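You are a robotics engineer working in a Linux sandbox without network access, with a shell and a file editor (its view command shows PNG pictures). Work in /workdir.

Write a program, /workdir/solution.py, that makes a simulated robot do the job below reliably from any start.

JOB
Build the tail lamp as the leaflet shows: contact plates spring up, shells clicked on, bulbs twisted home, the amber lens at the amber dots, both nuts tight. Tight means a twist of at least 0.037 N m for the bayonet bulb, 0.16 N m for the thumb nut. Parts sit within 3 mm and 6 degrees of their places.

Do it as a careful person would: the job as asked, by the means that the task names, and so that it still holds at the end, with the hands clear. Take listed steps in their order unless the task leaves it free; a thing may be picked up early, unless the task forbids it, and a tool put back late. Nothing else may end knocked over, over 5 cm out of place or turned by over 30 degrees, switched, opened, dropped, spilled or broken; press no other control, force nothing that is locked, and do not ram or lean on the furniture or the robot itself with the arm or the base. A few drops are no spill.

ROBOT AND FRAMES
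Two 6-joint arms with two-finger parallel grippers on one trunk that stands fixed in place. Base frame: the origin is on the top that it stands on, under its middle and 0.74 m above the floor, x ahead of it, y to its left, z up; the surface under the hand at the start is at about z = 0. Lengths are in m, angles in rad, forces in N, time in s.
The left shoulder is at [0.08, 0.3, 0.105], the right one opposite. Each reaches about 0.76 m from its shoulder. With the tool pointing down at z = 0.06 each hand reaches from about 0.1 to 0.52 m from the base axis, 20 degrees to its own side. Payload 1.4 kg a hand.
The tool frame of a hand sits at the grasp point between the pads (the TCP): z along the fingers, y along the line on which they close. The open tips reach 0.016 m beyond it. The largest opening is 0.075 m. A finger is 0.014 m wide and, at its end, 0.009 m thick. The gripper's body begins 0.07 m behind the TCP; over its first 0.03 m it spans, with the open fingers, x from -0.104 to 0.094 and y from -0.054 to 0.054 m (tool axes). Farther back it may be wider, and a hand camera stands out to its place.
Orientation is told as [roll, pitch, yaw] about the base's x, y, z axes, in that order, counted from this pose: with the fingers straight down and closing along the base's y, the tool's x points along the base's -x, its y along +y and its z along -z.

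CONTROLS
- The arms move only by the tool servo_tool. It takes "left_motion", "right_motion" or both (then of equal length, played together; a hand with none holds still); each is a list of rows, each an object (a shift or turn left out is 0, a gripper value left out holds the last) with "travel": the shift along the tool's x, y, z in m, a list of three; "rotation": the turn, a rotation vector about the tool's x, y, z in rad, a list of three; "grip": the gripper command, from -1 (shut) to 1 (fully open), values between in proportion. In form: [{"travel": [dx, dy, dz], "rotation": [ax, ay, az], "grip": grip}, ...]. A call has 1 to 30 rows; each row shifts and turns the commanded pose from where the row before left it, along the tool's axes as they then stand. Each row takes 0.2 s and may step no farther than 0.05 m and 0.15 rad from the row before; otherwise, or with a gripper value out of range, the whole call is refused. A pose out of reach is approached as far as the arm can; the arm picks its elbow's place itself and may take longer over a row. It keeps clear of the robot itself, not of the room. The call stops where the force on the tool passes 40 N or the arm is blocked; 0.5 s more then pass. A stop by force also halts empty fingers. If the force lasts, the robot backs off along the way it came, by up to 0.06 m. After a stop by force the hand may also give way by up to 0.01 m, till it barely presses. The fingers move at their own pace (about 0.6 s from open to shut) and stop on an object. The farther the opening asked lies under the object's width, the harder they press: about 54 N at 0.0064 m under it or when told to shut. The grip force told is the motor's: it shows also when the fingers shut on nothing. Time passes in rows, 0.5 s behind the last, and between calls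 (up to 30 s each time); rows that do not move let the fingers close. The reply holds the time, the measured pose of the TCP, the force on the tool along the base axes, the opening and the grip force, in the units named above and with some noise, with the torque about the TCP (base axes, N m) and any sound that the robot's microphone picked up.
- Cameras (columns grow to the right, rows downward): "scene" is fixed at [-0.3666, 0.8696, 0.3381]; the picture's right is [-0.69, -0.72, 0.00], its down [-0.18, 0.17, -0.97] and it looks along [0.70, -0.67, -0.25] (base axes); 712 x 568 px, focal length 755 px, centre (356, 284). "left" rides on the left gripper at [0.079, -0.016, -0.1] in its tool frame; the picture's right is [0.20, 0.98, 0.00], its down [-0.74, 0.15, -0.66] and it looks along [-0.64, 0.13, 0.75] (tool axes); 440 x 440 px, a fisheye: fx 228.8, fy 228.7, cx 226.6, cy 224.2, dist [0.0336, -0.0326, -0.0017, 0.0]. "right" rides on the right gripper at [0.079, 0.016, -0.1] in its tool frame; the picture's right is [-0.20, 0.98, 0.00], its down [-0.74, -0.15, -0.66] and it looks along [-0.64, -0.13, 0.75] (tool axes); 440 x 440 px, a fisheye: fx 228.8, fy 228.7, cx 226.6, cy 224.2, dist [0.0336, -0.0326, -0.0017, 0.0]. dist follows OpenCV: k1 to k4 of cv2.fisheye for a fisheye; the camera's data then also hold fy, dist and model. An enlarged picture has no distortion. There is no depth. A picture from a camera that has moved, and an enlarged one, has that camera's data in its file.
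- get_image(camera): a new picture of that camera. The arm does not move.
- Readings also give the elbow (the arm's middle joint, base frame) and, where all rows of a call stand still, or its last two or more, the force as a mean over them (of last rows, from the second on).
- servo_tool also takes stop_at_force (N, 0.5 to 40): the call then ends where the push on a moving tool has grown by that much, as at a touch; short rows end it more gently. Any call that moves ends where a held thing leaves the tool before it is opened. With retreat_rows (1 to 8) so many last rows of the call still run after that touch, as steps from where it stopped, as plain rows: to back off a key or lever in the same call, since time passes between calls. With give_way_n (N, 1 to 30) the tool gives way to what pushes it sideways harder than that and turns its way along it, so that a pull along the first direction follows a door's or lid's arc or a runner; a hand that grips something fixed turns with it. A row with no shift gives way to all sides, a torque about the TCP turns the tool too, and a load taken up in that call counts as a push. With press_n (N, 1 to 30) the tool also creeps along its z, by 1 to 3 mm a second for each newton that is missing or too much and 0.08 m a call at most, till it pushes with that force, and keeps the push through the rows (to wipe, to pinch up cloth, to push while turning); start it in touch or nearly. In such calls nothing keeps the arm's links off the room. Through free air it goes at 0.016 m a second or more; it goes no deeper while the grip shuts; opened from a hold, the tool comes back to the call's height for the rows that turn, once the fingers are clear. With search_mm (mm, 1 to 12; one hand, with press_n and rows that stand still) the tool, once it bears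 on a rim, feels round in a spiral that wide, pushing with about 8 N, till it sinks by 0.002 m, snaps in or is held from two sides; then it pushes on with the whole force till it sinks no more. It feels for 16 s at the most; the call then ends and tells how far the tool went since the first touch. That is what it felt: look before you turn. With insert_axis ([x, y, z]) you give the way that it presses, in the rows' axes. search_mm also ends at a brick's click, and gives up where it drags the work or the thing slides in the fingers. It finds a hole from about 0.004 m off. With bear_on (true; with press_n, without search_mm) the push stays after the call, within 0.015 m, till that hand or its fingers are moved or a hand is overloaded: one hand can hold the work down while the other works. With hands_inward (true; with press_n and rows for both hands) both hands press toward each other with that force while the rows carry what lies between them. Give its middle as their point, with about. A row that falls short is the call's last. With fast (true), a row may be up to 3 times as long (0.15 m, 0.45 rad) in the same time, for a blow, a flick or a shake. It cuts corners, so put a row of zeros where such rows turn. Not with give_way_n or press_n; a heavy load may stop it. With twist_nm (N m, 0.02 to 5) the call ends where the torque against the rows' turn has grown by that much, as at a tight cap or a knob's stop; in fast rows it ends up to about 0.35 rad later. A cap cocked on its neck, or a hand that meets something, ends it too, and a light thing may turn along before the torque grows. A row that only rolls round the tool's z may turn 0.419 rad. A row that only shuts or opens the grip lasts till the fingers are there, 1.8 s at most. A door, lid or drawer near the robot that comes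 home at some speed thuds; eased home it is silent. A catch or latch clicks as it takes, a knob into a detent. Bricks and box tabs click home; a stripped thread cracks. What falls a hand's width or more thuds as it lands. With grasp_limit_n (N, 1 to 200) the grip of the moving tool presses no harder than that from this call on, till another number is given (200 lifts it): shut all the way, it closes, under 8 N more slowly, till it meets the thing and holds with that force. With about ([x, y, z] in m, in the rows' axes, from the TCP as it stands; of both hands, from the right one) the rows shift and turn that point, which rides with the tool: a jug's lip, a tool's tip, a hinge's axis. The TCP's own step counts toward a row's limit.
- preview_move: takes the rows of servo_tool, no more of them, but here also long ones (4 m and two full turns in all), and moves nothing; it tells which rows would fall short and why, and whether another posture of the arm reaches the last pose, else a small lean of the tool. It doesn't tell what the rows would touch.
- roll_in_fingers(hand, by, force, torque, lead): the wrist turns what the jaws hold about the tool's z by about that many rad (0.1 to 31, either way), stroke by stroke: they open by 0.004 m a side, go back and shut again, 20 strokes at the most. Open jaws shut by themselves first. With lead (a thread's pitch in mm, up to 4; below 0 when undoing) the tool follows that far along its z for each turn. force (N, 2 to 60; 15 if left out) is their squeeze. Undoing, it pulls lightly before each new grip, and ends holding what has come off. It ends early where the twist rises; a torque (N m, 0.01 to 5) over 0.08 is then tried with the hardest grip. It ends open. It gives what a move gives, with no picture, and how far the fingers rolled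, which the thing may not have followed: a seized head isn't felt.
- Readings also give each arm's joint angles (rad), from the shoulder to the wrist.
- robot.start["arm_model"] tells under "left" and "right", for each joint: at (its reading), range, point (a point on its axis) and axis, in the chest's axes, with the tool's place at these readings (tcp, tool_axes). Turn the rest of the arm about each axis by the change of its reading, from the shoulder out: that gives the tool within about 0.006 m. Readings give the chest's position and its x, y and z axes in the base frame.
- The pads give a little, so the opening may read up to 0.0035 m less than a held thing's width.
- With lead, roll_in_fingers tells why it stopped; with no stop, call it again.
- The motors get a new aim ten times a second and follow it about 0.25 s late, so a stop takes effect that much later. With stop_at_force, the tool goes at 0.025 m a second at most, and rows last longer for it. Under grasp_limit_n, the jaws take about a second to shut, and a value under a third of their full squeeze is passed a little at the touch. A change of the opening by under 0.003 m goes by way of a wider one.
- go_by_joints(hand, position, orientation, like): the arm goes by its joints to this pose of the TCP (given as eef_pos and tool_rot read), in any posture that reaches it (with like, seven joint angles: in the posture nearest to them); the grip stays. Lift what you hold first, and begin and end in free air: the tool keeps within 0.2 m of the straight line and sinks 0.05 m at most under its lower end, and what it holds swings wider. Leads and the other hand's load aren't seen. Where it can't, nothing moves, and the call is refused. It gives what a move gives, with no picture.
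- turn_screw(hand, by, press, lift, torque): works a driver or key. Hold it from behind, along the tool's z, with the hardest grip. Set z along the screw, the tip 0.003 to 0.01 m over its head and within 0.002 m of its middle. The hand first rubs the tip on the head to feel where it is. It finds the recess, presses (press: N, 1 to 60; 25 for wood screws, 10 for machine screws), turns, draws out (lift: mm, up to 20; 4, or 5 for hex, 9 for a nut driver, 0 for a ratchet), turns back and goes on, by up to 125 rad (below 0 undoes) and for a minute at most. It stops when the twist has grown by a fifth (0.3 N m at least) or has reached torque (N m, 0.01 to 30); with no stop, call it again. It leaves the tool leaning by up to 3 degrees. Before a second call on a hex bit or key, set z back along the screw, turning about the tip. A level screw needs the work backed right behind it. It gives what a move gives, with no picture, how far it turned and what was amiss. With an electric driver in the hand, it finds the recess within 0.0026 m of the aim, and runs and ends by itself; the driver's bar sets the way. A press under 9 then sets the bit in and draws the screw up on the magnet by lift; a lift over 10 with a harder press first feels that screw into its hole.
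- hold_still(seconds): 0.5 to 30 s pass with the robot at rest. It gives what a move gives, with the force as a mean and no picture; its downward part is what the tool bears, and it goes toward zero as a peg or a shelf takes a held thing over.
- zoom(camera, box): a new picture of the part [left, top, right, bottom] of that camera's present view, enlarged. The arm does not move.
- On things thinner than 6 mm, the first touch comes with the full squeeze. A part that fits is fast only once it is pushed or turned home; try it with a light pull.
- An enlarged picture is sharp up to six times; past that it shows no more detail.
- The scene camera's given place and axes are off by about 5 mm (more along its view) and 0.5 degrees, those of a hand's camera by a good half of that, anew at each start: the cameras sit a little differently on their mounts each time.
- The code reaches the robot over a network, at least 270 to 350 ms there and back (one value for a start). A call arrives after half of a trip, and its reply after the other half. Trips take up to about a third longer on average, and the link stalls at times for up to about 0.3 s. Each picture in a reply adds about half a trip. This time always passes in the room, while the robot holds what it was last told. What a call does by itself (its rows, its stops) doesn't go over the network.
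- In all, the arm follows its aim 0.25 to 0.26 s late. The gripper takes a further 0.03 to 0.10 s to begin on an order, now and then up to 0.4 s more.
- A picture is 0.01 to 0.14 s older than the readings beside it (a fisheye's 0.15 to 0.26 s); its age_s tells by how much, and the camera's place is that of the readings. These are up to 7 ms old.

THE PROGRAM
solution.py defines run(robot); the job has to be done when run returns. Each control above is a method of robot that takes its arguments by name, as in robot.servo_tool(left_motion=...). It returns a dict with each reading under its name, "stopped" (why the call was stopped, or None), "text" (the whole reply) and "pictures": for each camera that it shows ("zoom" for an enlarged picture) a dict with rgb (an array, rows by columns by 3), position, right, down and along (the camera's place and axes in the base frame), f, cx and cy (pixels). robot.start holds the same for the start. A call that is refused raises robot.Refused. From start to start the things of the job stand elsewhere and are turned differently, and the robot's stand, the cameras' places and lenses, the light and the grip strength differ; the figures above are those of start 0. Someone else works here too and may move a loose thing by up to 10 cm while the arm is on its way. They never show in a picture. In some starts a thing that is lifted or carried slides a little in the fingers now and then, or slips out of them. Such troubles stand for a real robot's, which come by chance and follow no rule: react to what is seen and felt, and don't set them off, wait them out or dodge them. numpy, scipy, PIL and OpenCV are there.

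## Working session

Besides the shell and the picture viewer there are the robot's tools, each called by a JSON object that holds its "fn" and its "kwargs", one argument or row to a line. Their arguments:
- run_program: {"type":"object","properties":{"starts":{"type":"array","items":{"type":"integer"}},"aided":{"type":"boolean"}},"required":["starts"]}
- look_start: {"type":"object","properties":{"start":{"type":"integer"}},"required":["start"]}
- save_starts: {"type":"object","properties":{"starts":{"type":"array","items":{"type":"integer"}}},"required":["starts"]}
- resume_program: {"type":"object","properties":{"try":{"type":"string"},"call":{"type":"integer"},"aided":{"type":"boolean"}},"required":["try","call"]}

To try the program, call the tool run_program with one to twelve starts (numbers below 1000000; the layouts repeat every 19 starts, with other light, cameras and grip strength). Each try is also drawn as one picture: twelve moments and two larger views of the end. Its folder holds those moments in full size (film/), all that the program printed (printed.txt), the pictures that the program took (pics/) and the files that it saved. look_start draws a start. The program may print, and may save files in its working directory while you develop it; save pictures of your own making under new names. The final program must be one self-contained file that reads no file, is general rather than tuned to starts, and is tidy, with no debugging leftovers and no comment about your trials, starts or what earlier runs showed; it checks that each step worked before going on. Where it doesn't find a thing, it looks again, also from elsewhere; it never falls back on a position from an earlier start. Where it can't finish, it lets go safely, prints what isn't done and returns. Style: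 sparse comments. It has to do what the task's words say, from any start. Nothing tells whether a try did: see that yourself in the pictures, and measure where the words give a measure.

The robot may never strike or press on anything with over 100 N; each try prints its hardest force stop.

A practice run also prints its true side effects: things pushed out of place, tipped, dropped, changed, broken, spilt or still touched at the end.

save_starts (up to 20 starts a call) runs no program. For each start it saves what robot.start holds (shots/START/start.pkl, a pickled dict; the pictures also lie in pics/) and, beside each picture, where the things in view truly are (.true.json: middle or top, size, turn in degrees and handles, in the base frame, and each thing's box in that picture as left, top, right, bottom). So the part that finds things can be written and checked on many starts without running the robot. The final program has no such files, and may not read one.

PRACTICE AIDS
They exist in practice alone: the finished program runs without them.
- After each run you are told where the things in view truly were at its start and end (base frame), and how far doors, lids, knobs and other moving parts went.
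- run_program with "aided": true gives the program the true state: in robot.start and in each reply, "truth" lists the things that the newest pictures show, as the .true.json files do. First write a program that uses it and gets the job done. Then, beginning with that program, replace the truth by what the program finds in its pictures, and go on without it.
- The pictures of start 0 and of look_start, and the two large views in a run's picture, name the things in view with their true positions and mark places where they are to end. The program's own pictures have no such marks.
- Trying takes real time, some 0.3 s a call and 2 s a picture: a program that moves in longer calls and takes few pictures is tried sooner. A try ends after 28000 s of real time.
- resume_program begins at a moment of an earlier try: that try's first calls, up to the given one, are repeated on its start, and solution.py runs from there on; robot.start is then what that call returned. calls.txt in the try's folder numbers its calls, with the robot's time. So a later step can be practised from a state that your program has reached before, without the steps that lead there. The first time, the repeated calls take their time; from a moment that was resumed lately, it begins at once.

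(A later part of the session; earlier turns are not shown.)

```bash
cd /workdir; cat src/d_kinds.py src/e_kin.py src/f_belief.py src/g_arm.py
```

```text
# ---------------------------------------------------------------- the kinds of part and how each is held

# pose: the tool in the part's frame; spins: how many turns about the part's axis give the same grasp.
Grasp = namedtuple("Grasp", "pose width spins cost")


def grasp(contact, lean, depth, width, spins=24, turn=0, cost=0.0):
    """Closes along the part's y turned by turn, leaning about that line, the contact depth beyond the TCP."""
    R = rot(EZ * turn * DEG) @ rot(-EY * lean * DEG) @ TOOL_DOWN
    pose = Pose(R, (np.array(contact) - R[:, 2] * depth) * MM)
    return Grasp(pose, width * MM, spins, cost + min(abs(lean) / 30, 1.3) ** 2)


def side_grasps(high, low, depth, width, turns=(0, 180)):
    """Grasps all round a toppled part: at height high from its top's side, at low from its foot's."""
    leans = [*range(35, 61, 3), *range(65, 116, 10), *range(120, 146, 3), 160, 180]
    return [grasp((0, 0, high if a < 90 else low), k * a, depth, width, 1, turn)
            for a in leans for k in (-1, 1) for turn in turns]


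LEANS = (0, 10, -10, 20, -20, 30, -30, 37, -37, 43)

# shade: its colour; squeeze: N; lying: its tilt (degrees) when it lies on its side.
Kind = namedtuple("Kind", "name model shade grasps side_grasps squeeze lying fitting twist")
# Heights of its foot: over all that stands in its place, at the rim it must pass, where it comes to bear,
# the most that counts as in, and when home; push: N.
Fitting = namedtuple("Fitting", "entry rim bears inside rest push")
# turn: the most it may take; torque: the rise that counts as tight; pitch: m a turn.
Twist = namedtuple("Twist", "squeeze turn torque pitch")


def fitting(heights, push):
    return Fitting(*np.array(heights) * MM, push)


CONTACT = Kind("contact plate", PLATE, "dark",
               [grasp((-3, 0, 12.5 + abs(a) / 14), a, 9, 0.7, 1, t) for a in LEANS for t in (90, 270)],
               side_grasps(1.8, 1.8, 11.5, 26.5, (0, 90, 180, 270)), 200, None, fitting((22.5, 22.5, 20, 22, 20), 4), None)
SOCKET = Kind("socket shell", SHELL, "slate", [grasp((0, 0, 15 + abs(a) / 15), a, 9, 38) for a in LEANS],
              side_grasps(15, 8, 9, 38), 200, 90, fitting((34.5, 34.5, 16, 19, 16), 10), None)
LIGHT = Kind("bulb", BULB, "brass", [grasp((0, 0, 27), a, 7, 19) for a in LEANS], side_grasps(27, 27, 11.5, 19),
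             16, 85.5, fitting((50, 50, 36.5, 41, 35), 4), Twist(16, 360 * DEG, 0.06, 5 * MM))
AMBER, RED, WHITE = (Kind(name + " lens", LENS, name, [grasp((0, 0, 25), a, 4, 45.5) for a in LEANS],
                          side_grasps(25, 25, 6, 45.5), 25, 97, fitting((72, 39, 16, 19, 16), 4), None)
                     for name in ("amber", "red", "white"))
FRAME = Kind("bezel", BEZEL, "grey",
             [grasp((0, y, 2.5), a, 10 - abs(a) / 15, 58, 2, 90, (y / 50) ** 2) for a in LEANS for y in (0, 33, -33, 66, -66)],
             [], 200, None, fitting((78, 37, 23, 28, 23), 4), None)
THUMB = Kind("thumb nut", NUT, "brass", [grasp((0, 0, 10.5 + abs(a) / 15), a, 10, 23.6) for a in LEANS],
             side_grasps(12, 7, 11.5, 23.6), 35, 90, fitting((37, 37, 34, 35.7, 28), 4), Twist(35, 4000 * DEG, 0.17, 1 * MM))
KINDS = (CONTACT, SOCKET, LIGHT, AMBER, RED, WHITE, FRAME, THUMB)


def resting(model, R):
    """The model turned by R, on the table with its middle over the origin."""
    return Pose(R, -flat(R @ model.middle) - EZ * (np.vstack(model.solids()) @ R[2]).min())


class Thing:
    """A part on the table or in the lamp. It is sure once it has been recognised from close by."""

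    def __init__(self, kind, pose, votes=0.0):
        self.kind, self.pose, self.votes = kind, pose, votes
        self.seat, self.sure, self.tried = None, False, []

    @property
    def model(self):
        return self.kind.model

    @property
    def middle(self):
        return self.pose(self.model.middle)

    @property
    def points(self):
        return self.pose(np.vstack(self.model.solids()))

    @property
    def upright(self):
        return angle(self.pose.z, EZ) < 45 * DEG


# ---------------------------------------------------------------- kinematics

class Linkage:
    """Closed-form kinematics. Joints: swing, shoulder, elbow, wrist pitch, wrist side, roll."""

    def __init__(self, model, chest):
        used = [i for i, (low, high) in enumerate(model["range"]) if high > low]
        points, axes = np.array(model["point"])[used] + chest, np.array(model["axis"])[used]
        tool = Pose(np.array(model["tool_axes"]).T, np.array(model["tcp"]) + chest)
        wrist = points[5] + axes[5] * ((points[4] - points[5]) @ axes[5])
        self.base = flat(points[0])
        self.shoulder = np.array([norm(flat(points[1]) - self.base), points[1][2]])
        self.lengths = norm(np.diff([*points[1:4], wrist], axis=0))
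        self.wrist = tool.inv(wrist)
        zero = self.joints(tool.R, tool.p) - np.array(model["at"])[used]
        self.limits = np.array(model["range"])[used] + zero[:, None]
        self.limits[[0, 4, 5]] = np.outer(np.minimum(np.ptp(self.limits[[0, 4, 5]], axis=1) / 2, 2.5), [-1, 1])

    def joints(self, R, p):
        """Joint angles for tool poses (arrays of them too); not a number where out of reach."""
        w = p + R @ self.wrist - self.base
        swing = np.arctan2(w[..., 1], w[..., 0])
        out = unit(flat(w))
        across, z = np.cross(EZ, out), R[..., 2]
        side = np.arcsin(np.clip((z * across).sum(-1), -1, 1))
        pitch = np.pi - np.arctan2((z * out).sum(-1), -z[..., 2])
        roll = np.arctan2((R[..., 0] * across).sum(-1), (R[..., 1] * across).sum(-1))
        upper, fore, hand = self.lengths
        r = norm(flat(w)) - hand * np.sin(pitch) - self.shoulder[0]
        h = w[..., 2] - hand * np.cos(pitch) - self.shoulder[1]
        cosine = (r * r + h * h - upper ** 2 - fore ** 2) / (2 * upper * fore)
        elbow = np.arccos(np.where(np.abs(cosine) < 1, cosine, np.nan))
        shoulder = np.arctan2(r, h) - np.arctan2(fore * np.sin(elbow), upper + fore * np.cos(elbow))
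        return np.stack([swing, shoulder, elbow, pitch - shoulder - elbow, side, roll], -1)

    def chain(self, q):
        """Tool axes and place, and a point on and the axis of each joint."""
        q = np.asarray(q)[..., None]
        out = np.cos(q[..., 0, :]) * EX + np.sin(q[..., 0, :]) * EY
        across = np.cross(EZ, out)
        points = [self.base + 0 * out, self.base + out * self.shoulder[0] + EZ * self.shoulder[1]]
        for i, length in enumerate(self.lengths):
            pitch = q[..., 1:i + 2, :].sum(-2)
            link = out * np.sin(pitch) + EZ * np.cos(pitch)
            points.append(points[-1] + length * link)
        side, roll = q[..., 4, :], q[..., 5, :]
        x, z = np.cross(across, link), link * np.cos(side) + across * np.sin(side)
        y = np.cross(z, x)
        R = np.stack([x * np.cos(roll) + y * np.sin(roll), y * np.cos(roll) - x * np.sin(roll), z], -1)
        axes = np.stack([EZ + 0 * out, across, across, across, -x, z], -2)
        return R, points[-1] - R @ self.wrist, np.stack(points + points[-1:], -2), axes

    def pose(self, q):
        return Pose(*self.chain(q)[:2])

    def jacobian(self, q):
        _, p, points, axes = self.chain(q)
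        return np.vstack([np.cross(axes, p - points).T, axes.T])

    def margin(self, q):
        """How far (rad) the joints are from their ends and the elbow from straight."""
        room = np.minimum(q - self.limits[:, 0], self.limits[:, 1] - q).min(-1)
        return np.nan_to_num(np.minimum(room, (q[..., 2] - 0.3) / 2), nan=-9.0)


# ---------------------------------------------------------------- calibration

class Calibration:
    """A Kalman filter over the lamp's place and each arm's errors, fed by what the hand cameras see."""
    ARM = dict(offset=[2.2 * DEG] * 6, gain=[0.004] * 6, sag=[0.5 * DEG] * 3, base=[1.5 * MM, 1.5 * MM, 0.7 * MM],
               mount=[3.5 * MM] * 3 + [0.3 * DEG] * 3, play=np.array([0.1, 0.1, 0.1, 0.2, 0.2, 0.25]) * DEG,
               drift=[0.15 * DEG] * 6, flex=[0.3 * MM] * 3 + [0.05 * DEG] * 3)

    def __init__(self, links, mounts):
        self.links, self.mounts = links, mounts
        sigma, self.slots = [0.05, 0.05, 0.3], {}
        for hand, (name, values) in itertools.product(HANDS, self.ARM.items()):
            self.slots[hand, name] = np.arange(len(values)) + len(sigma)
            sigma += list(values)
        self.sigma = np.array(sigma)
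        self.x, self.P = np.zeros(len(sigma)), np.diag(self.sigma ** 2)

    def joint_errors(self, hand, q, x):
        part = {name: x[self.slots[hand, name]] for name in self.ARM}
        _, tip, points, _ = self.links[hand].chain(q)
        out = norm(flat(np.concatenate([points[..., 1:4, :], tip[..., None, :]], -2) - points[..., :1, :]))
        levers = (out[..., 3:] - out[..., :3]) / [0.3, 0.3, 0.15] - [1, 0.8, 0.3]
        errors = part["offset"] + part["play"] + part["drift"] + part["gain"] * (q - [0, 0.3, 1.6, 1.1, 0, 0])
        errors[..., 1:4] += part["sag"] * levers
        return errors

    def tool(self, hand, q, x=None):
        """The true pose of a tool whose joints read q."""
        x = self.x if x is None else x
        pose = self.links[hand].pose(q + self.joint_errors(hand, q, x))
        return pose.shifted(x[self.slots[hand, "base"]]).moved(x[self.slots[hand, "flex"]])

    def joints(self, hand, R, p):
        """The joint readings that put a tool at true poses."""
        flex = self.x[self.slots[hand, "flex"]]
        true = self.links[hand].joints(rot(-flex[3:]) @ R, p - self.x[self.slots[hand, "base"]] - flex[:3])
        return true - self.joint_errors(hand, true - self.joint_errors(hand, true, self.x), self.x)

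    def mount(self, hand, x=None):
        return self.mounts[hand].moved((self.x if x is None else x)[self.slots[hand, "mount"]])

    def camera(self, hand, q, x=None):
        return self.tool(hand, q, x) @ self.mount(hand, x)

    def lamp(self, x=None):
        x = self.x if x is None else x
        return Pose(rot(EZ * x[2]), flat(x[:3]))

    def forget(self, hand, travel):
        """Lets the errors that depend on posture and load fade as the joints travel."""
        for name, keep in (("play", np.exp(-travel / (2 * DEG))), ("drift", np.exp(-travel.max() / (40 * DEG))),
                           ("flex", np.exp(-travel.max() / (5 * DEG)))):
            i = self.slots[hand, name]
            keep = np.minimum(np.broadcast_to(keep, len(i)), 0.97)
            self.x[i] *= keep
            self.P[i] *= keep[:, None]
            self.P[:, i] *= keep
            self.P[i, i] += (1 - keep ** 2) * self.sigma[i] ** 2

    def slopes(self, hand, q, thing):
        """How a thing's pose, a function of the state, would seem to move in the hand's camera."""
        camera, pose = self.camera(hand, q), thing(self.x)
        H = np.zeros((6, len(self.x)))
        for i in np.concatenate([range(3)] + [self.slots[hand, name] for name in self.ARM]):
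            x = self.x + 1e-6 * (np.arange(len(self.x)) == i)
            H[:, i] = (camera @ self.camera(hand, q, x).inv @ thing(x)).minus(pose) * 1e6
        return H

    def doubt(self, H):
        return H @ self.P @ H.T + np.linalg.inv(spread(0.15 * MM, 0.05 * DEG))

    def absorb(self, H, change, info):
        """Takes in a fit that moved by change from its prior doubt(H) on the information info."""
        prior = np.linalg.inv(self.doubt(H))
        gain = self.P @ H.T @ prior
        self.x += gain @ change
        self.P -= gain @ (self.doubt(H) - np.linalg.inv(prior + info)) @ gain.T


# ---------------------------------------------------------------- one arm

class Failed(Exception):
    """A step that did not work out."""


# How far each joint trails its command, and a dying shake in units of that.
FRICTION = np.radians([0.3, 0.5, -0.6, 1.1, 0.7, 1.2])
SHAKE = (1.1, 1.1, 1, 1, 0.9, 0.7, 0.4)
STIFFNESS = 2300.0


def hull(opening):
    """Points on the fingers, the gripper's body and its camera, in the tool frame."""
    finger = [(7, 0, 16), (-7, 0, 16), (7, 9, 16), (-7, 9, 16), (7, 9, 2), (-15, 5, 2), (7, 10, -14), (-27, 4, -14),
              (7, 14, -30), (-39, 4, -30), (-15, 10, -30), (7, 26, -50), (-55, 4, -45), (-25, 16, -48),
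              (7, 40, -62), (-90, 4, -62), (-45, 24, -62)]
    side = np.vstack([np.array(finger) * MM + EY * opening / 2,
                      block((-100, 0, -100), (9, 54, -70)), block((60, 0, -130), (100, 22, -102))])
    return np.vstack([side, side * [1, -1, 1]])


def between(a, b, count):
    step = b.minus(a)
    return [a.moved(step * (i + 1) / count) for i in range(count)]


def read_pose(reply, hand):
    return Pose(Rotation.from_euler("xyz", reply[hand + "_tool_rot"]).as_matrix() @ TOOL_DOWN, reply[hand + "_eef_pos"])


class Arm:
    """Moves and looks in true coordinates. read and aim are the tool's pose as the motors tell it and are told it."""

    def __init__(self, cell, hand, start):
        self.cell, self.hand, self.belief = cell, hand, cell.belief
        self.link = self.belief.links[hand]
        self.read = self.aim = read_pose(start, hand)
        self.q = self.link.joints(self.read.R, self.read.p)
        self.lens = View(start["pictures"][hand])
        self.held = self.grasp = self.table = None
        self.parked = False
        self.update(start)

    def update(self, reply):
        if self.hand + "_eef_pos" in reply:
            self.opening, self.force = reply[self.hand + "_grip_width"], np.array(reply[self.hand + "_wrist_force"])
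            self.torque = np.array(reply[self.hand + "_ft_torque"])
            self.is_at(read_pose(reply, self.hand))

    def is_at(self, read):
        q = self.link.joints(read.R, read.p)
        if np.isfinite(q).all():
            if np.abs(q - self.q).max() > 0.1 * DEG:
                self.belief.forget(self.hand, np.abs(q - self.q))
            self.read, self.q = read, q

    @property
    def tool(self):
        return self.belief.tool(self.hand, self.q)

    def joints(self, R, p):
        return self.belief.joints(self.hand, R, p)

    def as_read(self, pose):
        q = self.joints(pose.R, pose.p)
        if not np.isfinite(q).all():
            raise Failed("a pose is out of reach")
        return self.link.pose(q)

    def body(self):
        """Points on the gripper and on what it holds, in the tool frame."""
        load = [self.grasp(solid) for solid in self.held.model.solids()] if self.held else []
        return np.vstack([hull(self.opening)] + [points[::3] for points in load])

    # Moving

    def play(self, aims, grip=None, **options):
        """Commands a series of poses as read."""
        rows = []
        for a, b in zip([self.aim] + aims, aims):
            step = a.inv @ b
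            count = int(max(norm(step.p) / 0.049, norm(unrot(step.R)) / 0.148)) + 1
            parts = [a] + between(a, b, count)
            steps = [c.inv @ d for c, d in zip(parts, parts[1:])]
            rows += [{"travel": s.p.tolist(), "rotation": unrot(s.R).tolist()} for s in steps]
        if grip is not None:
            rows[0]["grip"] = float(np.clip(2 * grip / OPENING - 1, -1, 1))
        for i in range(0, len(rows), 30):
            reply = self.cell.call("servo_tool", **{self.hand + "_motion": rows[i:i + 30]}, **options)
            if reply["stopped"] and "search_mm" not in options or "out of reach" in reply["text"]:
                self.aim = self.read
                raise Failed(f"the {self.hand} hand did not get where it was sent")
        self.aim = aims[-1]

    def grip(self, opening, **options):
        self.play([self.aim], opening, **options)

    def line(self, goal, step=0.02, shake=(), **options):
        """Straight to a pose, keeping the command's lead on the tool. A shake keeps the joints from sticking."""
        change = self.as_read(goal).minus(self.read)
        count = int(max(norm(change[:3]) / step, norm(change[3:]) / (4 * step))) + 1
        aims = between(self.aim, self.aim.moved(change), count)
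        if len(shake):
            sizes = np.r_[[shake[0]] * (count - 1), shake]
            sizes[::2] *= -1
            aims += aims[-1:] * (len(shake) - 1)
            shaken = [self.link.joints(aim.R, aim.p) + size * FRICTION for aim, size in zip(aims, sizes)]
            aims = [self.link.pose(q) if self.link.margin(q) > 0 else aim for q, aim in zip(shaken, aims)] + aims[-1:]
        self.play(aims, **options)

    def settle(self, goal, within=0.7 * MM, tries=3):
        for gain in (1.0, 0.7, 0.6, 0.6)[:tries]:
            error = goal.minus(self.tool)
            if norm(error[:2]) < within and abs(error[2]) < 1.5 * within and norm(error[3:]) < within / 0.06:
                break
            self.line(self.tool.moved(gain * error), shake=SHAKE)

    def sweep(self, goals, **options):
        """Through a series of poses, the first being where the tool is, without making up for what holds it back."""
        lead = self.aim.minus(self.as_read(goals[0]))
        self.play([self.as_read(goal).moved(lead) for goal in goals[1:]], **options)

    def press(self, force, rows=8, **options):
        """Creeps straight down till the hand bears on something with a force."""
        before = self.read
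        self.play([self.aim] * rows, press_n=force, insert_axis=(-self.tool.R[2]).tolist(), **options)
        self.aim = self.aim.shifted(self.read.p - before.p)
        self.aim.p[2] = self.read.p[2] - self.force[2] / STIFFNESS

    def relax(self):
        """Takes the push off what the hand touches."""
        self.play([self.aim.shifted(self.force / STIFFNESS * [0.5, 0.5, 1])] * 2)

    def raised(self, pose, height, body):
        """Joints that hold the body above a height over this pose, leaning outward as far as the wrist needs."""
        across = np.cross(EZ, unit(flat(pose.p - self.link.base)))
        R = rot(-across * np.arange(0, 75, 1.5)[:, None] * DEG) @ pose.R
        lowest = (R[:, 2] @ body.T).min(1) + pose.p[2]
        q = self.joints(R, pose.p + EZ * np.maximum(height - lowest, 0)[:, None])
        margin = self.link.margin(q)
        return q[np.argmax(np.minimum(margin, 2 * DEG))]

    def route(self, goal, height, body, drawn_in):
        def climb(pose):
            lowest = pose(body)[:, 2].min()
            return [self.raised(pose, h, body) for h in np.r_[np.arange(lowest, height, 0.012), height]]
        up, down = climb(self.tool), climb(goal)
        over = np.linspace(up[-1], down[-1], int(np.nan_to_num(np.abs(down[-1] - up[-1]).max()) / (3 * DEG)) + 6)
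        share = np.minimum(2 * np.sin(np.linspace(0, np.pi, len(over))), 1)[:, None] * drawn_in
        over[:, 1:4] += share * (np.radians([10, 90, 75]) - over[:, 1:4])
        return np.array(up + [self.raised(self.belief.tool(self.hand, q), height, body) for q in over] + down[::-1])

    def travel(self, goal, grip=None):
        """Up, over and down to a pose, on the lowest way that clears everything."""
        body, room = self.body(), self.cell.room(self.held)
        routes = []
        for height, drawn_in in itertools.product((0.075, 0.1, 0.13, 0.17), (0, 0.8)):
            path = self.route(goal, height, body, drawn_in)
            if np.isfinite(path).all():
                gaps = room.gaps(np.array([self.belief.tool(self.hand, q)(body) for q in path])).min(1)
                gaps = np.minimum(gaps, room.wrist_gaps(self.link, path))
                routes.append((min(gaps.min() - min(gaps[0], gaps[-1], 0.015), -2 * MM), -height, -drawn_in, path))
                if routes[-1][0] >= -2 * MM:
                    break
        if not routes:
            raise Failed("no way to a pose")
        self.follow(max(routes, key=lambda r: r[:3])[3], grip)

    def follow(self, path, grip=None):
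        poses = [self.link.pose(q) for q in path]
        steps = np.array([b.minus(a) for a, b in zip(poses, poses[1:])])
        pace = 0.03 if self.held else 0.04
        rows = np.r_[0, np.cumsum(np.maximum(norm(steps[:, :3]) / pace, norm(steps[:, 3:]) / 0.135) + 1e-6)]
        count = int(rows[-1]) + 3
        marks = np.cumsum(np.minimum(np.minimum(np.arange(count), np.arange(count)[::-1]) + 1, 2))
        at = marks / marks[-1] * rows[-1]
        aims = [self.link.pose(q) for q in np.column_stack([np.interp(at, rows, joint) for joint in path.T])]
        self.play(aims, grip)
        self.aim = self.aim.moved(0.3 * self.read.minus(self.aim))

    # Looking

    def view(self, picture):
        view = View(picture)
        self.is_at(view.told @ self.belief.mounts[self.hand].inv)
        view.q, view.hand, view.opening = self.q, self.hand, self.opening
        view.pose = self.belief.camera(self.hand, self.q)
        return view

    def look(self):
        return self.view(self.cell.call("get_image", camera=self.hand)["pictures"][self.hand])

    def zoom(self, points, margin=8 * MM):
        self.lens.pose = self.belief.camera(self.hand, self.q)
        u = self.lens.pixels(points)
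        half = max(np.ptp(u, axis=0).max() / 2 + margin * self.lens.scale(points.mean(0)), self.lens.size[0] / 12)
        half = min(half, self.lens.size.min() / 2)
        middle = np.clip((u.min(0) + u.max(0)) / 2, half, self.lens.size - half)
        box = np.round(np.r_[middle - half, middle + half]).astype(int).tolist()
        return self.view(self.cell.call("zoom", camera=self.hand, box=box)["pictures"]["zoom"])

    def unblocked(self, view, but=None):
        """A view from where the camera is now believed to be, without the gripper and the things other than but."""
        tool = self.belief.tool(self.hand, view.q)
        view.pose = tool @ self.belief.mount(self.hand)
        solids = [tool(solid) for solid in Fingers(view.opening).solids()]
        for thing in self.cell.things:
            pose = tool @ self.grasp if thing is self.held else thing.pose
            nearer = but is None or norm(pose.p - view.pose.p) < norm(but.pose.p - view.pose.p) - 0.02
            if thing.sure and thing is not but and nearer:
                solids += [pose(solid) for solid in thing.model.solids()]
        return view.behind(solids)

    def calibrate(self, view, model, thing, least):
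        """Fits a thing whose pose follows from the filter's state, and lets the filter learn from it."""
        H = self.belief.slopes(self.hand, view.q, thing)
        pose, doubt = thing(self.belief.x), self.belief.doubt(H)
        sigma = np.sqrt(np.diag(doubt))
        fit = locate(view, model, pose, np.linalg.inv(doubt), np.clip(3.5 * sigma[:3].max(), 4 * MM, 0.07),
                     2 * sigma[2], min(2.5 * sigma[5], 10 * DEG))
        good = fit.share > 0.55 and fit.count > least
        if good:
            self.belief.absorb(H, fit.pose.minus(pose), fit.info)
        return good

    def sight_lamp(self, view=None, least=25):
        return self.calibrate(self.unblocked(view or self.look()), LAMP, self.belief.lamp, least)

    def sight_fingers(self, view):
        view.pose = self.belief.camera(self.hand, view.q)
        return self.calibrate(view, Fingers(view.opening), lambda x: self.belief.tool(self.hand, view.q, x), 70)
```

```bash
cd /workdir; cat src/h_plan.py src/i_cell.py src/j_survey.py
```

```text
# ---------------------------------------------------------------- planning

class Room:
    """Distances to all that stands on the table, from a map of heights."""
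    CELL, LEVEL, CORNER, SHAPE = 3 * MM, 5 * MM, np.array([-0.15, -0.96]), (640, 320)

    def __init__(self, heights):
        layers, blocked, above = [], None, np.float32(1)
        for level in np.arange(0, 0.15, self.LEVEL):
            free = np.uint8(heights <= level + MM)
            if blocked is None or (free != blocked).any():
                blocked, distance = free, cv2.distanceTransform(free, cv2.DIST_L2, 5) * self.CELL
            above = np.minimum(distance, above + self.LEVEL)
            layers.append(above)
        self.field = np.array(layers) - self.CELL / 2
        self.near = cv2.dilate(heights, np.ones((29, 29)))

    @classmethod
    def cells(cls, points):
        return (points[..., :2] - cls.CORNER) / cls.CELL

    @classmethod
    def index(cls, points):
        i = np.clip(np.nan_to_num(np.round(cls.cells(points))), 0, np.array(cls.SHAPE[::-1]) - 1).astype(int)
        return i[..., 1], i[..., 0]

    @classmethod
    def under(cls, corners):
        mask = np.zeros(cls.SHAPE, np.uint8)
        return cv2.fillConvexPoly(mask, cv2.convexHull(np.int32(np.round(cls.cells(corners) * 8))), 1, shift=3) > 0

    @classmethod
    def add(cls, heights, corners):
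        np.maximum(heights, corners[:, 2].max(), out=heights, where=cls.under(corners))

    def gaps(self, points):
        level = np.clip(np.nan_to_num(points[..., 2]) / self.LEVEL, 0, len(self.field) - 1).astype(int)
        return self.field[(level, *self.index(points))]

    def wrist_gaps(self, link, q):
        """How far the wrist's motors are above what stands near them."""
        _, _, points, axes = link.chain(q)
        motors = np.stack([points[..., 3, :], points[..., 4, :], points[..., 4, :] + 0.06 * axes[..., 4, :]], -2)
        return (motors[..., 2] - 0.045 - self.near[self.index(motors)]).min(-1)


def strain(arm, room, tools, opening, lift):
    """The costs of tool poses that are reached from lift above: infinite where out of reach or in something's way."""
    cost = np.full(tools.p.shape[:-1], np.inf)
    corners = hull(opening)
    tips = corners[:, 2] > 0
    floor = tools.R[..., 2, :] @ corners.T + tools.p[..., 2:] - 5 * MM * ~tips
    left = (floor.min(-1) > 0) & (tools.z[..., 2] < -0.4)
    low, high = (arm.joints(tools.R[left], tools.p[left] + EZ * up) for up in (0, lift))
    margin = np.minimum(arm.link.margin(low), arm.link.margin(high))
    reached = margin > 2 * DEG
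    left[left], q, margin = reached, low[reached], margin[reached]
    points = corners @ tools.R[left].transpose(0, 2, 1) + tools.p[left][:, None]
    gap = np.minimum(room.gaps(points) - 2 * MM * ~tips, np.where(tips, 1, floor[left] + 3 * MM)).min(1)
    cost[left] = (3 * np.exp(-margin / (4 * DEG)) + 4 * np.exp(-gap / (4 * MM)) + 0.05 * q[:, 5] ** 2
                  + np.where((gap > 1 * MM) & (room.wrist_gaps(arm.link, q) > 0), 0, np.inf))
    return cost


def opened(grasp, slack=10 * MM):
    return min(grasp.width + slack, OPENING)


def best_pick(arm, room, thing, grasp):
    """The cheapest way to take a thing with one of a grasp's spins: cost, tool pose in its frame, and opening."""
    spins = turns(grasp.spins if thing.upright else min(grasp.spins, 2)) @ grasp.pose
    tools = thing.pose @ spins
    doubts = sum(3 * np.exp(((tools.R * R).sum((1, 2)) - 3) / 0.15) for hand, R in thing.tried if hand == arm.hand)
    options = []
    for slack, extra in ((22 * MM, 0), (11 * MM, 0.7)):
        costs = strain(arm, room, tools, opened(grasp, slack), 0.02) + extra + doubts
        options.append((costs.min(), spins[np.argmin(costs)], opened(grasp, slack)))
    return min(options, key=lambda option: option[0])


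def longest_stroke(arm, room, seat, grasp):
    """For turning a part clockwise on its seat: the cost, the part's pose to begin at and the angle."""
    goals = seat @ turns(48)[::-1]
    tools = goals @ grasp.pose
    costs = strain(arm, room, tools, opened(grasp, 8 * MM), 0.02)
    order = np.argsort(np.nan_to_num(arm.joints(tools.R, tools.p)[:, 5], nan=9))
    runs = []
    for start in order[costs[order] < 5]:
        fine = np.roll(costs < 5, -start)
        runs.append((np.argmin(fine), start))
    count, start = max(runs, default=(0, 0))
    stroke = (count - 1) * 2 * np.pi / 48
    return (costs[start] / 3 + (2 / stroke) ** 2 if stroke > 0.5 else np.inf), goals[start], stroke


def best_end(arm, room, kind, seat, grasp):
    """The cheapest way to hold a part on its seat: the cost and the part's pose."""
    if kind.twist:
        return longest_stroke(arm, room, seat, grasp)[:2] if grasp is kind.grasps[0] else (np.inf, seat)
    if not any(grasp is other for other in kind.grasps):
        return np.inf, seat
    goals = seat @ turns(2 if kind is FRAME else 24)
    costs = strain(arm, room, goals @ grasp.pose, opened(grasp), kind.fitting.entry - kind.fitting.rest + 6 * MM)
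    return costs.min(), goals[np.argmin(costs)]


def ways_to_lie(thing):
    """Poses to let a thing go in, each with the number of the pose it comes to rest in and a cost."""
    ways = [(np.eye(3), 0, 0.0)]
    if not thing.upright:
        heading = unit(flat(thing.pose.R[:, 1 if abs(thing.pose.R[2, 1]) < 0.7 else 0]))
        ways.append((np.array([heading, np.cross(EZ, heading), EZ]) @ thing.pose.R, 1, 0.0))
        if thing.kind is CONTACT:
            ways += [(rot(axis * k * a * DEG), 0, (a / 45) ** 4) for axis in (EX, EY) for k in (-1, 1) for a in (20, 45, 54, 62)]
        elif thing.pose.z[2] < -0.7:
            ways.append((rot(EY * thing.kind.lying * DEG), 2, 0.0))
    Rs, ends, costs = zip(*ways)
    return stack([resting(thing.model, R) for R in Rs]), np.array(ends), np.array(costs)


# hold: the tool's pose in the part's frame; goal: the part's pose when it is let go, on its seat if final.
Move = namedtuple("Move", "cost arm grasp hold opening goal final")


def plan(arms, room, thing, seat, spots):
    """The first move of the cheapest way to the seat; on the way the part may be put down at some of the spots."""
    kind = thing.kind
    options = [(arm, grasp) for arm in arms for grasp in kind.grasps + ([] if thing.upright else kind.side_grasps)]
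    picks = [best_pick(arm, room, thing, grasp) for arm, grasp in options]
    ends = [best_end(arm, room, kind, seat, grasp) for arm, grasp in options]
    own = np.array([grasp.cost for _, grasp in options])
    to_take, to_end = np.array([pick[0] for pick in picks]) + own, np.array([end[0] for end in ends])

    def move(i, cost, goal, final):
        (arm, grasp), (_, hold, opening) = options[i], picks[i]
        return Move(to_take[i] + cost, arm, grasp, hold, opening, goal @ grasp.pose @ hold.inv, final)
    best = np.argmin(to_take + to_end)
    direct = move(best, *ends[best], True)
    if direct.cost < 5 or len(spots) == 0:
        return direct

    ways, lands, extra = ways_to_lie(thing)
    places = stack([Pose(p=spot) for spot in spots])[:, None] @ turns(18) @ ways[:, None, None]
    handling = np.array([strain(arm, room, places @ grasp.pose, opened(grasp), 0.02) for arm, grasp in options])
    detour = 4 + 3 * (norm(spots - thing.middle) + norm(spots - seat.p) - norm(thing.middle - seat.p))
    to_go = to_end
    for _ in range(3):
        onward = (handling + (own + to_go)[:, None, None, None]).min(0)
        if kind.lying:
            level = np.abs(ways.z[:, 2]) > 0.9
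            onward[level] = onward[level].min(-1, keepdims=True)
        total = (handling + onward[lands] + extra[:, None, None] + detour[:, None]).reshape(len(options), -1)
        to_go = np.minimum(to_end, total.min(1))
    best = np.argmin(to_take + total.min(1))
    goal = places[np.unravel_index(np.argmin(total[best]), places.p.shape[:-1])]
    return min(direct, move(best, total[best].min(), goal, False), key=lambda option: option.cost)
# ---------------------------------------------------------------- the robot and its table

GROUND = np.dstack([Room.CORNER + np.dstack(np.meshgrid(*map(np.arange, Room.SHAPE[::-1]))) * Room.CELL, np.zeros(Room.SHAPE)])


class Cell:
    def __init__(self, robot):
        start = robot.start
        links = {hand: Linkage(start["arm_model"][hand], np.array(start["chest position"])) for hand in HANDS}
        mounts = {hand: read_pose(start, hand).inv @ View(start["pictures"][hand]).told for hand in HANDS}
        self.robot, self.belief, self.things, self.sounds = robot, Calibration(links, mounts), [], []
        self.arms = [Arm(self, hand, start) for hand in HANDS]
        self.fixtures, self.bare = np.zeros(Room.SHAPE, np.float32), np.zeros(Room.SHAPE, bool)
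        self.robot_parts = [spokes(16) * 0.065 + EZ * 0.04, spokes(16) * 0.04 + EZ]
        for link in links.values():
            self.robot_parts += [link.base + spokes(16) * 0.055 + EZ * 0.16, link.base + block((-36, -100, 0), (36, 100, 22))]

    def call(self, name, **arguments):
        reply = getattr(self.robot, name)(**arguments)
        self.sounds += re.findall(r"\b(snap|pop|crack)\b", " ".join(re.findall(r"heard: (.*)", reply["text"])))
        for arm in self.arms:
            arm.update(reply)
        return reply

    def span(self):
        """The range of y that the arms keep to: their own places and the work round the jig."""
        return min(self.belief.lamp().p[1] - 0.62, -0.45), max(self.belief.lamp().p[1] + 0.65, 0.45)

    def room(self, without=None):
        heights, lamp = self.fixtures.copy(), self.belief.lamp()
        if without is not None:
            heights[Room.under(without.middle + spokes(12) * min(without.model.radius + 6 * MM, 0.04)) & (heights < 0.02)] = 0
        low, high = self.span()
        heights[(GROUND[..., 1] < low) | (GROUND[..., 1] > high + 0.1)] = 1
        solids = [lamp(block((-52, -165, 0), (52, 165, 8))), lamp(block((-29, -140, 0), (29, 140, 15.5)))]
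        solids += [lamp(block((-3, y - 3, 0), (3, y + 3, 37))) for y in STUDS]
        for thing in self.things:
            if thing is not without:
                solids += [thing.pose(solid) for solid in thing.model.solids()]
        for corners in solids + self.robot_parts:
            Room.add(heights, corners)
        return Room(heights)

    def seat(self, kind, y):
        return self.belief.lamp() @ Pose(p=[0, y * MM, kind.fitting.rest])

    def spots(self, room, thing):
        """Free places on the table where a part can be put down, spread out from it to the lamp and beyond."""
        if thing.kind is FRAME:
            return np.zeros((0, 3))
        free = np.minimum(cv2.distanceTransform(np.uint8(self.bare), cv2.DIST_L2, 5) * Room.CELL, room.field[0])
        reach = np.min([norm(GROUND - arm.link.base) for arm in self.arms], 0)
        worth = np.minimum(free - thing.model.radius, 0.045) * (reach > 0.19) * (reach < 0.5) * (GROUND[..., 0] > 0.12)
        worth -= 0.03 * np.minimum(norm(GROUND - thing.middle), norm(GROUND - self.belief.lamp().p)) * (worth > 0)
        spots = []
        while worth.max() > 0.012 and len(spots) < (40 if thing.upright else 14):
            spots.append(GROUND.reshape(-1, 3)[worth.argmax()])
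            worth[norm(GROUND - spots[-1]) < (0.04 if thing.upright else 0.08)] = 0
        return np.array(spots).reshape(-1, 3)

    def viewpoint(self, target, distance, used=()):
        """An arm and a pose with a clear view of a point, from another side than the camera places used."""
        room, choices = self.room(), []
        for arm in self.arms:
            out = unit(flat(target - arm.link.base))
            tools, costs = [], []
            for turn, lean, ahead in itertools.product(range(-105, 106, 35), range(-20, 61, 10), (0.0, 0.4)):
                R = rot(EZ * np.arctan2(out[1], out[0])) @ rot(-EY * lean * DEG) @ rot(EZ * turn * DEG) @ TOOL_DOWN
                tool = Pose(R, target - R @ unit([0.2 - ahead, 0, 1]) * distance)
                sight = target - tool(self.belief.mounts[arm.hand].p)
                repeat = sum(4 * np.exp(-(angle(sight, target - place) / 0.5) ** 2) for place in used)
                tools.append(tool)
                costs.append(((angle(sight, -EZ) - 0.55) / 0.3) ** 2 + (turn / 90) ** 2 + ahead + repeat
                             + 100 * max(0.08 - tool.p[2], 0) + 3 * norm(flat(target - arm.link.base)) + 0.3 * arm.parked)
            costs = costs + strain(arm, room, stack(tools), OPENING, 0)
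            choices.append((costs.min(), arm, tools[np.argmin(costs)]))
        cost, arm, tool = min(choices, key=lambda choice: choice[0])
        if np.isinf(cost):
            raise Failed("a place cannot be looked at")
        return arm, tool

    def park(self, arm):
        """Folds an arm up, swung as far from the other one as there is room."""
        side, (low, high) = np.sign(arm.link.base[1]), self.span()
        room = min(arm.link.base[1] - low if side < 0 else high - arm.link.base[1], 0.4)
        swing = np.arcsin(np.clip((room - 0.1) / 0.3, 0, 0.95))
        arm.travel(self.belief.tool(arm.hand, np.r_[side * swing, np.radians([-10, 99, 90, 0, 0])]), OPENING)
        arm.parked = True

    def engage(self, arm):
        """Makes way for an arm."""
        for other in self.arms:
            if other is not arm and not other.parked:
                self.park(other)
        arm.parked = False


# ---------------------------------------------------------------- surveying the table

TINT = np.array([[1 / 3, 1 / 3, 1 / 3], [-1, 0, 1], [-0.5, 1, -0.5]])
COARSE = GROUND[::2, ::2]

# The least and greatest width (mm) of a blob of each shade, and the height of its middle.
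BLOBS = dict(amber=(35, 80, 30), red=(35, 80, 30), white=(35, 80, 30), slate=(22, 52, 20), brass=(7, 32, 9), dark=(13, 36, 5))
Blob = namedtuple("Blob", "shade place width")

# Swing and posture (degrees) of the left arm from which its camera looks down on the table.
NEAR, MID, FAR = (-10, 99, 96, 0, 0), (-8, 82, 96, 15, 100), (12, 68, 96, -14, -105)
INNER = [(0, *MID), (-30, *MID), (-60, *MID), (-45, *FAR), (-15, *FAR), (-55, *NEAR), (-5, *NEAR)]
OUTER = [(15, *FAR), (45, *FAR), (75, *FAR), (85, *MID), (55, *MID), (25, *MID), (45, *NEAR)]


def disc(size):
    return cv2.getStructuringElement(cv2.MORPH_ELLIPSE, (int(size) | 1,) * 2)


def table_colour(views):
    ground = COARSE[::2, ::2].reshape(-1, 3)
    ground = ground[(np.abs(ground[:, 0] - 0.3) < 0.2) & (np.abs(ground[:, 1]) < 0.45)]
    colours = []
    for view in views:
        u = view.pixels(ground)
        colours.append(sample(view.log, u[view.shows(u) & (norm(ground - view.pose.p) < 0.45)]))
    return np.median(np.vstack(colours) @ TINT.T, 0)


def shades(view, table):
    """Masks of the colours that tell things apart, by lightness, blueness and greenness beyond the table's."""
    tints = np.float32(view.log @ TINT.T - table)
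    light, blue, green = cv2.split(tints)
    _, soft_blue, soft_green = cv2.split(cv2.GaussianBlur(tints, (0, 0), 1.2))
    amber = (blue < -1.1) & (green > 0)
    return dict(amber=amber, red=green < -0.3, brass=(green > 0.09) & (blue < -0.22) & ~amber,
                white=(soft_blue > 0.12) & (soft_blue < 0.29) & (light > -0.25),
                slate=(blue > 0.27) & (blue < 0.6) & (green < 0) & (light > -1),
                dark=(light < -0.75) & (blue > -0.35), jig=blue > 0.6,
                grey=(soft_blue > 0.07) & (soft_blue < 0.3) & (light > -0.9) & (light < 0.1),
                wood=(soft_blue < -0.2) & (np.abs(soft_green) < 0.09),
                table=(soft_blue > -0.15) & (soft_blue < 0.09) & (np.abs(soft_green) < 0.05) & (light > -0.75))


def blobs(view, masks):
    found = []
    for shade, (least, most, z) in BLOBS.items():
        mask = cv2.morphologyEx(np.uint8(masks[shade] & (view.hidden == 0)), cv2.MORPH_CLOSE, disc(5 if shade == "dark" else 3))
        _, _, boxes, centres = cv2.connectedComponentsWithStats(cv2.morphologyEx(mask, cv2.MORPH_OPEN, disc(3)))
        for (x, y, w, h, area), centre in zip(boxes[1:], centres[1:]):
            place = view.on_plane(centre, z * MM)
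            size = 1 / view.scale(place) / MM
            width = 2 * np.sqrt(area / np.pi) * size
            if least < width < most and max(w, h) * size < 1.4 * most and norm(place - view.pose.p) < 0.5:
                found.append(Blob(shade, place, width))
    return found


def from_above(view, images, z):
    """Images of a view laid on the coarse ground grid at a height; zero where the view does not show it."""
    u = view.pixels(COARSE + EZ * z)
    shown = view.shows(u) & (norm(COARSE - view.pose.p) < 0.55)
    return np.array([sample(np.float32(image), u) * shown for image in images])


def best_rectangle(evidence, half):
    """Where a rectangle holds most evidence and its surroundings least: a score and its pose."""
    along = steps(np.hypot(*half) + 0.015, 2 * Room.CELL)
    grid, tries = np.dstack(np.meshgrid(along, along)), []
    for yaw in np.arange(-90, 90, 4) * DEG:
        outside = (np.abs(grid @ rot(EZ * yaw)[:2, :2]) - half).max(-1)
        kernel = np.float32(np.where(outside < 0, 1, -1.0 * (outside < 0.015)))
        score = cv2.filter2D(np.float32(evidence), -1, kernel, borderType=cv2.BORDER_CONSTANT) / (outside < 0).sum()
        tries.append((score.max(), Pose(rot(EZ * yaw), COARSE.reshape(-1, 3)[score.argmax()])))
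    return max(tries, key=lambda t: t[0])


def visit(cell, arm, stations):
    """Pictures from those stations that lie within the span of the work."""
    side, views = np.sign(arm.link.base[1]), []
    low, high = cell.span()
    for station in stations:
        q = np.radians(station) * [side, 1, 1, 1, side, side]
        _, tip, points, axes = arm.link.chain(q)
        ends = np.array([tip, points[4] + 0.06 * axes[4]])[:, 1]
        if station in INNER or (ends.min() - 0.06 > low and ends.max() < high):
            if not views and arm.tool.p[2] < 0.11:
                arm.travel(cell.belief.tool(arm.hand, q), OPENING)
            else:
                arm.follow(np.linspace(arm.q, q, 30), OPENING)
            views.append((arm, arm.look()))
    return views


def find_lamp(cell, views):
    """Finds the blue jig, calibrates both arms on it and tells its ends apart by the amber dots."""
    belief = cell.belief
    maps = []
    for arm, view in views:
        masks = shades(view, arm.table)
        maps.append(from_above(arm.unblocked(view), [np.where(masks["jig"], 1, np.where(masks["dark"], 0.3, -1))], 8 * MM)[0])
    bluest = np.argsort([-(evidence > 0.5).sum() for evidence in maps])[:4]
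    _, pose, first = max(((*best_rectangle(maps[i], (0.052, 0.165)), views[i][1]) for i in bluest), key=lambda t: t[0])
    belief.x[:3] = *pose.p[:2], unrot(pose.R)[2]

    def worth(arm, view):
        return len(in_picture(arm.unblocked(view), LAMP, belief.lamp())[0]) / norm(view.pose.p - belief.lamp().p)
    sighted = []
    for arm, view in sorted(views, key=lambda pair: -worth(*pair) - 1e4 * (pair[1] is first)):
        belief.forget(arm.hand, np.ones(6))
        if worth(arm, view) > 300 and arm.sight_lamp(view, 50):
            sighted.append((arm, view))
    for hand in HANDS:
        belief.forget(hand, np.ones(6))
    if len(sighted) < 2:
        raise Failed("the lamp's back is not to be seen")
    dots = np.array([[(x, k * 108, 16) for x in (-18, 18)] for k in (1, -1)]) * MM
    warmth = []
    for arm, view in sighted:
        view = arm.unblocked(view)
        u = view.pixels(belief.lamp()(dots))
        warmth.append(np.where(view.shows(u), sample(view.log, u) @ TINT[1], np.nan))
    belief.x[2] += np.pi * np.argmin(np.nanmedian(np.array(warmth).transpose(1, 0, 2).reshape(2, -1), 1))


def map_ground(cell, bare, wood):
    """Boards are low; anything wide is taken to be as high as a carton and to rise behind, as the leaflet does."""
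    bare, wood = (cv2.resize(np.uint8(mask), Room.SHAPE[::-1], interpolation=cv2.INTER_NEAREST) for mask in (bare, wood))
    _, labels, boxes, _ = cv2.connectedComponentsWithStats(cv2.morphologyEx(bare, cv2.MORPH_OPEN, disc(5)), connectivity=4)
    cell.bare = labels == 1 + np.argmax(boxes[1:, 4])
    taken = ~cell.bare & ~Room.under(cell.belief.lamp()(block((-60, -175, 0), (60, 175, 0)))) & (GROUND[..., 0] > 0.13)
    wide = cv2.morphologyEx(np.uint8(taken), cv2.MORPH_OPEN, disc(0.095 / Room.CELL))
    for _ in range(7):
        wide = cv2.dilate(wide, np.ones((3, 3))) & taken
    cell.fixtures = np.float32(np.where(wide, 0.135 + Room.CELL * np.cumsum(wide, 1), 0.01 * wood))


def likely_kind(shade, width):
    return THUMB if shade == "brass" and width > 19.5 else next(kind for kind in KINDS if kind.shade == shade)


def plausible(cell, shade, place):
    """Whether a blob may be a loose part rather than a bit of the robot, the lamp or the surroundings."""
    x, y, _ = np.abs(cell.belief.lamp().inv(place))
    low, high = cell.span()
    on_lamp = x < 0.036 and y < 0.146 and (shade == "dark" or min(abs(y - 0.108), y, abs(y - 0.066)) < 0.012 and x < 0.024)
    on_robot = any(Room.under(corners)[Room.index(place)] for corners in cell.robot_parts)
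    return not (on_lamp or on_robot) and place[0] > 0.02 and low < place[1] < high and cell.fixtures[Room.index(place)] < 0.1


def note_blobs(cell, found, seen):
    """Adds a thing for each cluster of blobs that no bigger thing accounts for."""
    clusters = []
    for blob in found:
        near = [c for c in clusters if c[0].shade == blob.shade and norm(np.median([b.place for b in c], 0) - blob.place) < 0.024]
        (near[0] if near else clusters.append([]) or clusters[-1]).append(blob)
    for cluster in sorted(clusters, key=lambda c: (list(BLOBS).index(c[0].shade), -len(c))):
        shade, place = cluster[0].shade, flat(np.median([blob.place for blob in cluster], 0))
        row, column = Room.index(place)
        votes = len(cluster) / (seen[row // 2, column // 2] + 1)
        covered = any(np.min(norm(flat(thing.points - place))) < 0.012 or norm(flat(thing.middle - place)) < 0.03
                      if thing.kind is not FRAME else (np.abs(thing.pose.inv(place))[:2] < (0.045, 0.15)).all()
                      for thing in cell.things)
        if votes > 0.2 and not covered and plausible(cell, shade, place):
            cell.things.append(Thing(likely_kind(shade, np.median([blob.width for blob in cluster])), Pose(p=place), votes))


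def note_bezel(cell, views, evidence):
    low, high = cell.span()
    evidence = evidence * (cell.fixtures[::2, ::2] < 0.05) * (COARSE[..., 0] > 0.1) * (COARSE[..., 1] > low) * (COARSE[..., 1] < high)
    for _ in range(3):
        _, pose = best_rectangle(evidence, (0.029, 0.138))
        evidence[Room.under(pose(block((-40, -150, 0), (40, 150, 0))))[::2, ::2]] = 0
        pose = pose.shifted(EZ * 0.014)
        shown = sorted(views, key=lambda view: -len(in_picture(view, BEZEL, pose)[0]) / norm(view.pose.p - pose.p))
        for view in shown[:3]:
            fit = locate(view, BEZEL, pose, spread([0.02, 0.02, 0.008], [2 * DEG, 2 * DEG, 6 * DEG]), 0.035, 0.01, 6 * DEG)
            if fit.share > 0.55 and fit.count > 100:
                cell.things.append(Thing(FRAME, fit.pose, 1.0))
                return


def survey(cell, first=False):
    """Looks over the whole table with both hands, maps it and notes every loose thing anew."""
    views = []
    for stations in (INNER, OUTER):
        for arm in cell.arms:
            if not first:
                cell.engage(arm)
            views += visit(cell, arm, stations)
        if first and stations is INNER:
            for arm in cell.arms:
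                arm.table = table_colour([arm.unblocked(view) for owner, view in views if owner is arm])
            find_lamp(cell, views)
    cell.things = [thing for thing in cell.things if thing.seat is not None]
    sums, found, clear = 0, [], []
    for arm, view in views:
        masks = shades(view, arm.table)
        clear.append(arm.unblocked(view))
        found += blobs(clear[-1], masks)
        sums += np.vstack([from_above(clear[-1], [masks["table"], masks["wood"], masks["grey"] | True], 0),
                           from_above(clear[-1], [masks["grey"] - 0.5 * masks["table"]], 0.017)])
    table, wood, seen, grey = sums
    if first:
        map_ground(cell, table > 0.35 * seen, wood > 0.5 * seen)
    if not any(thing.kind is FRAME for thing in cell.things):
        note_bezel(cell, clear, grey / np.maximum(seen, 2))
    note_blobs(cell, found, seen)
```

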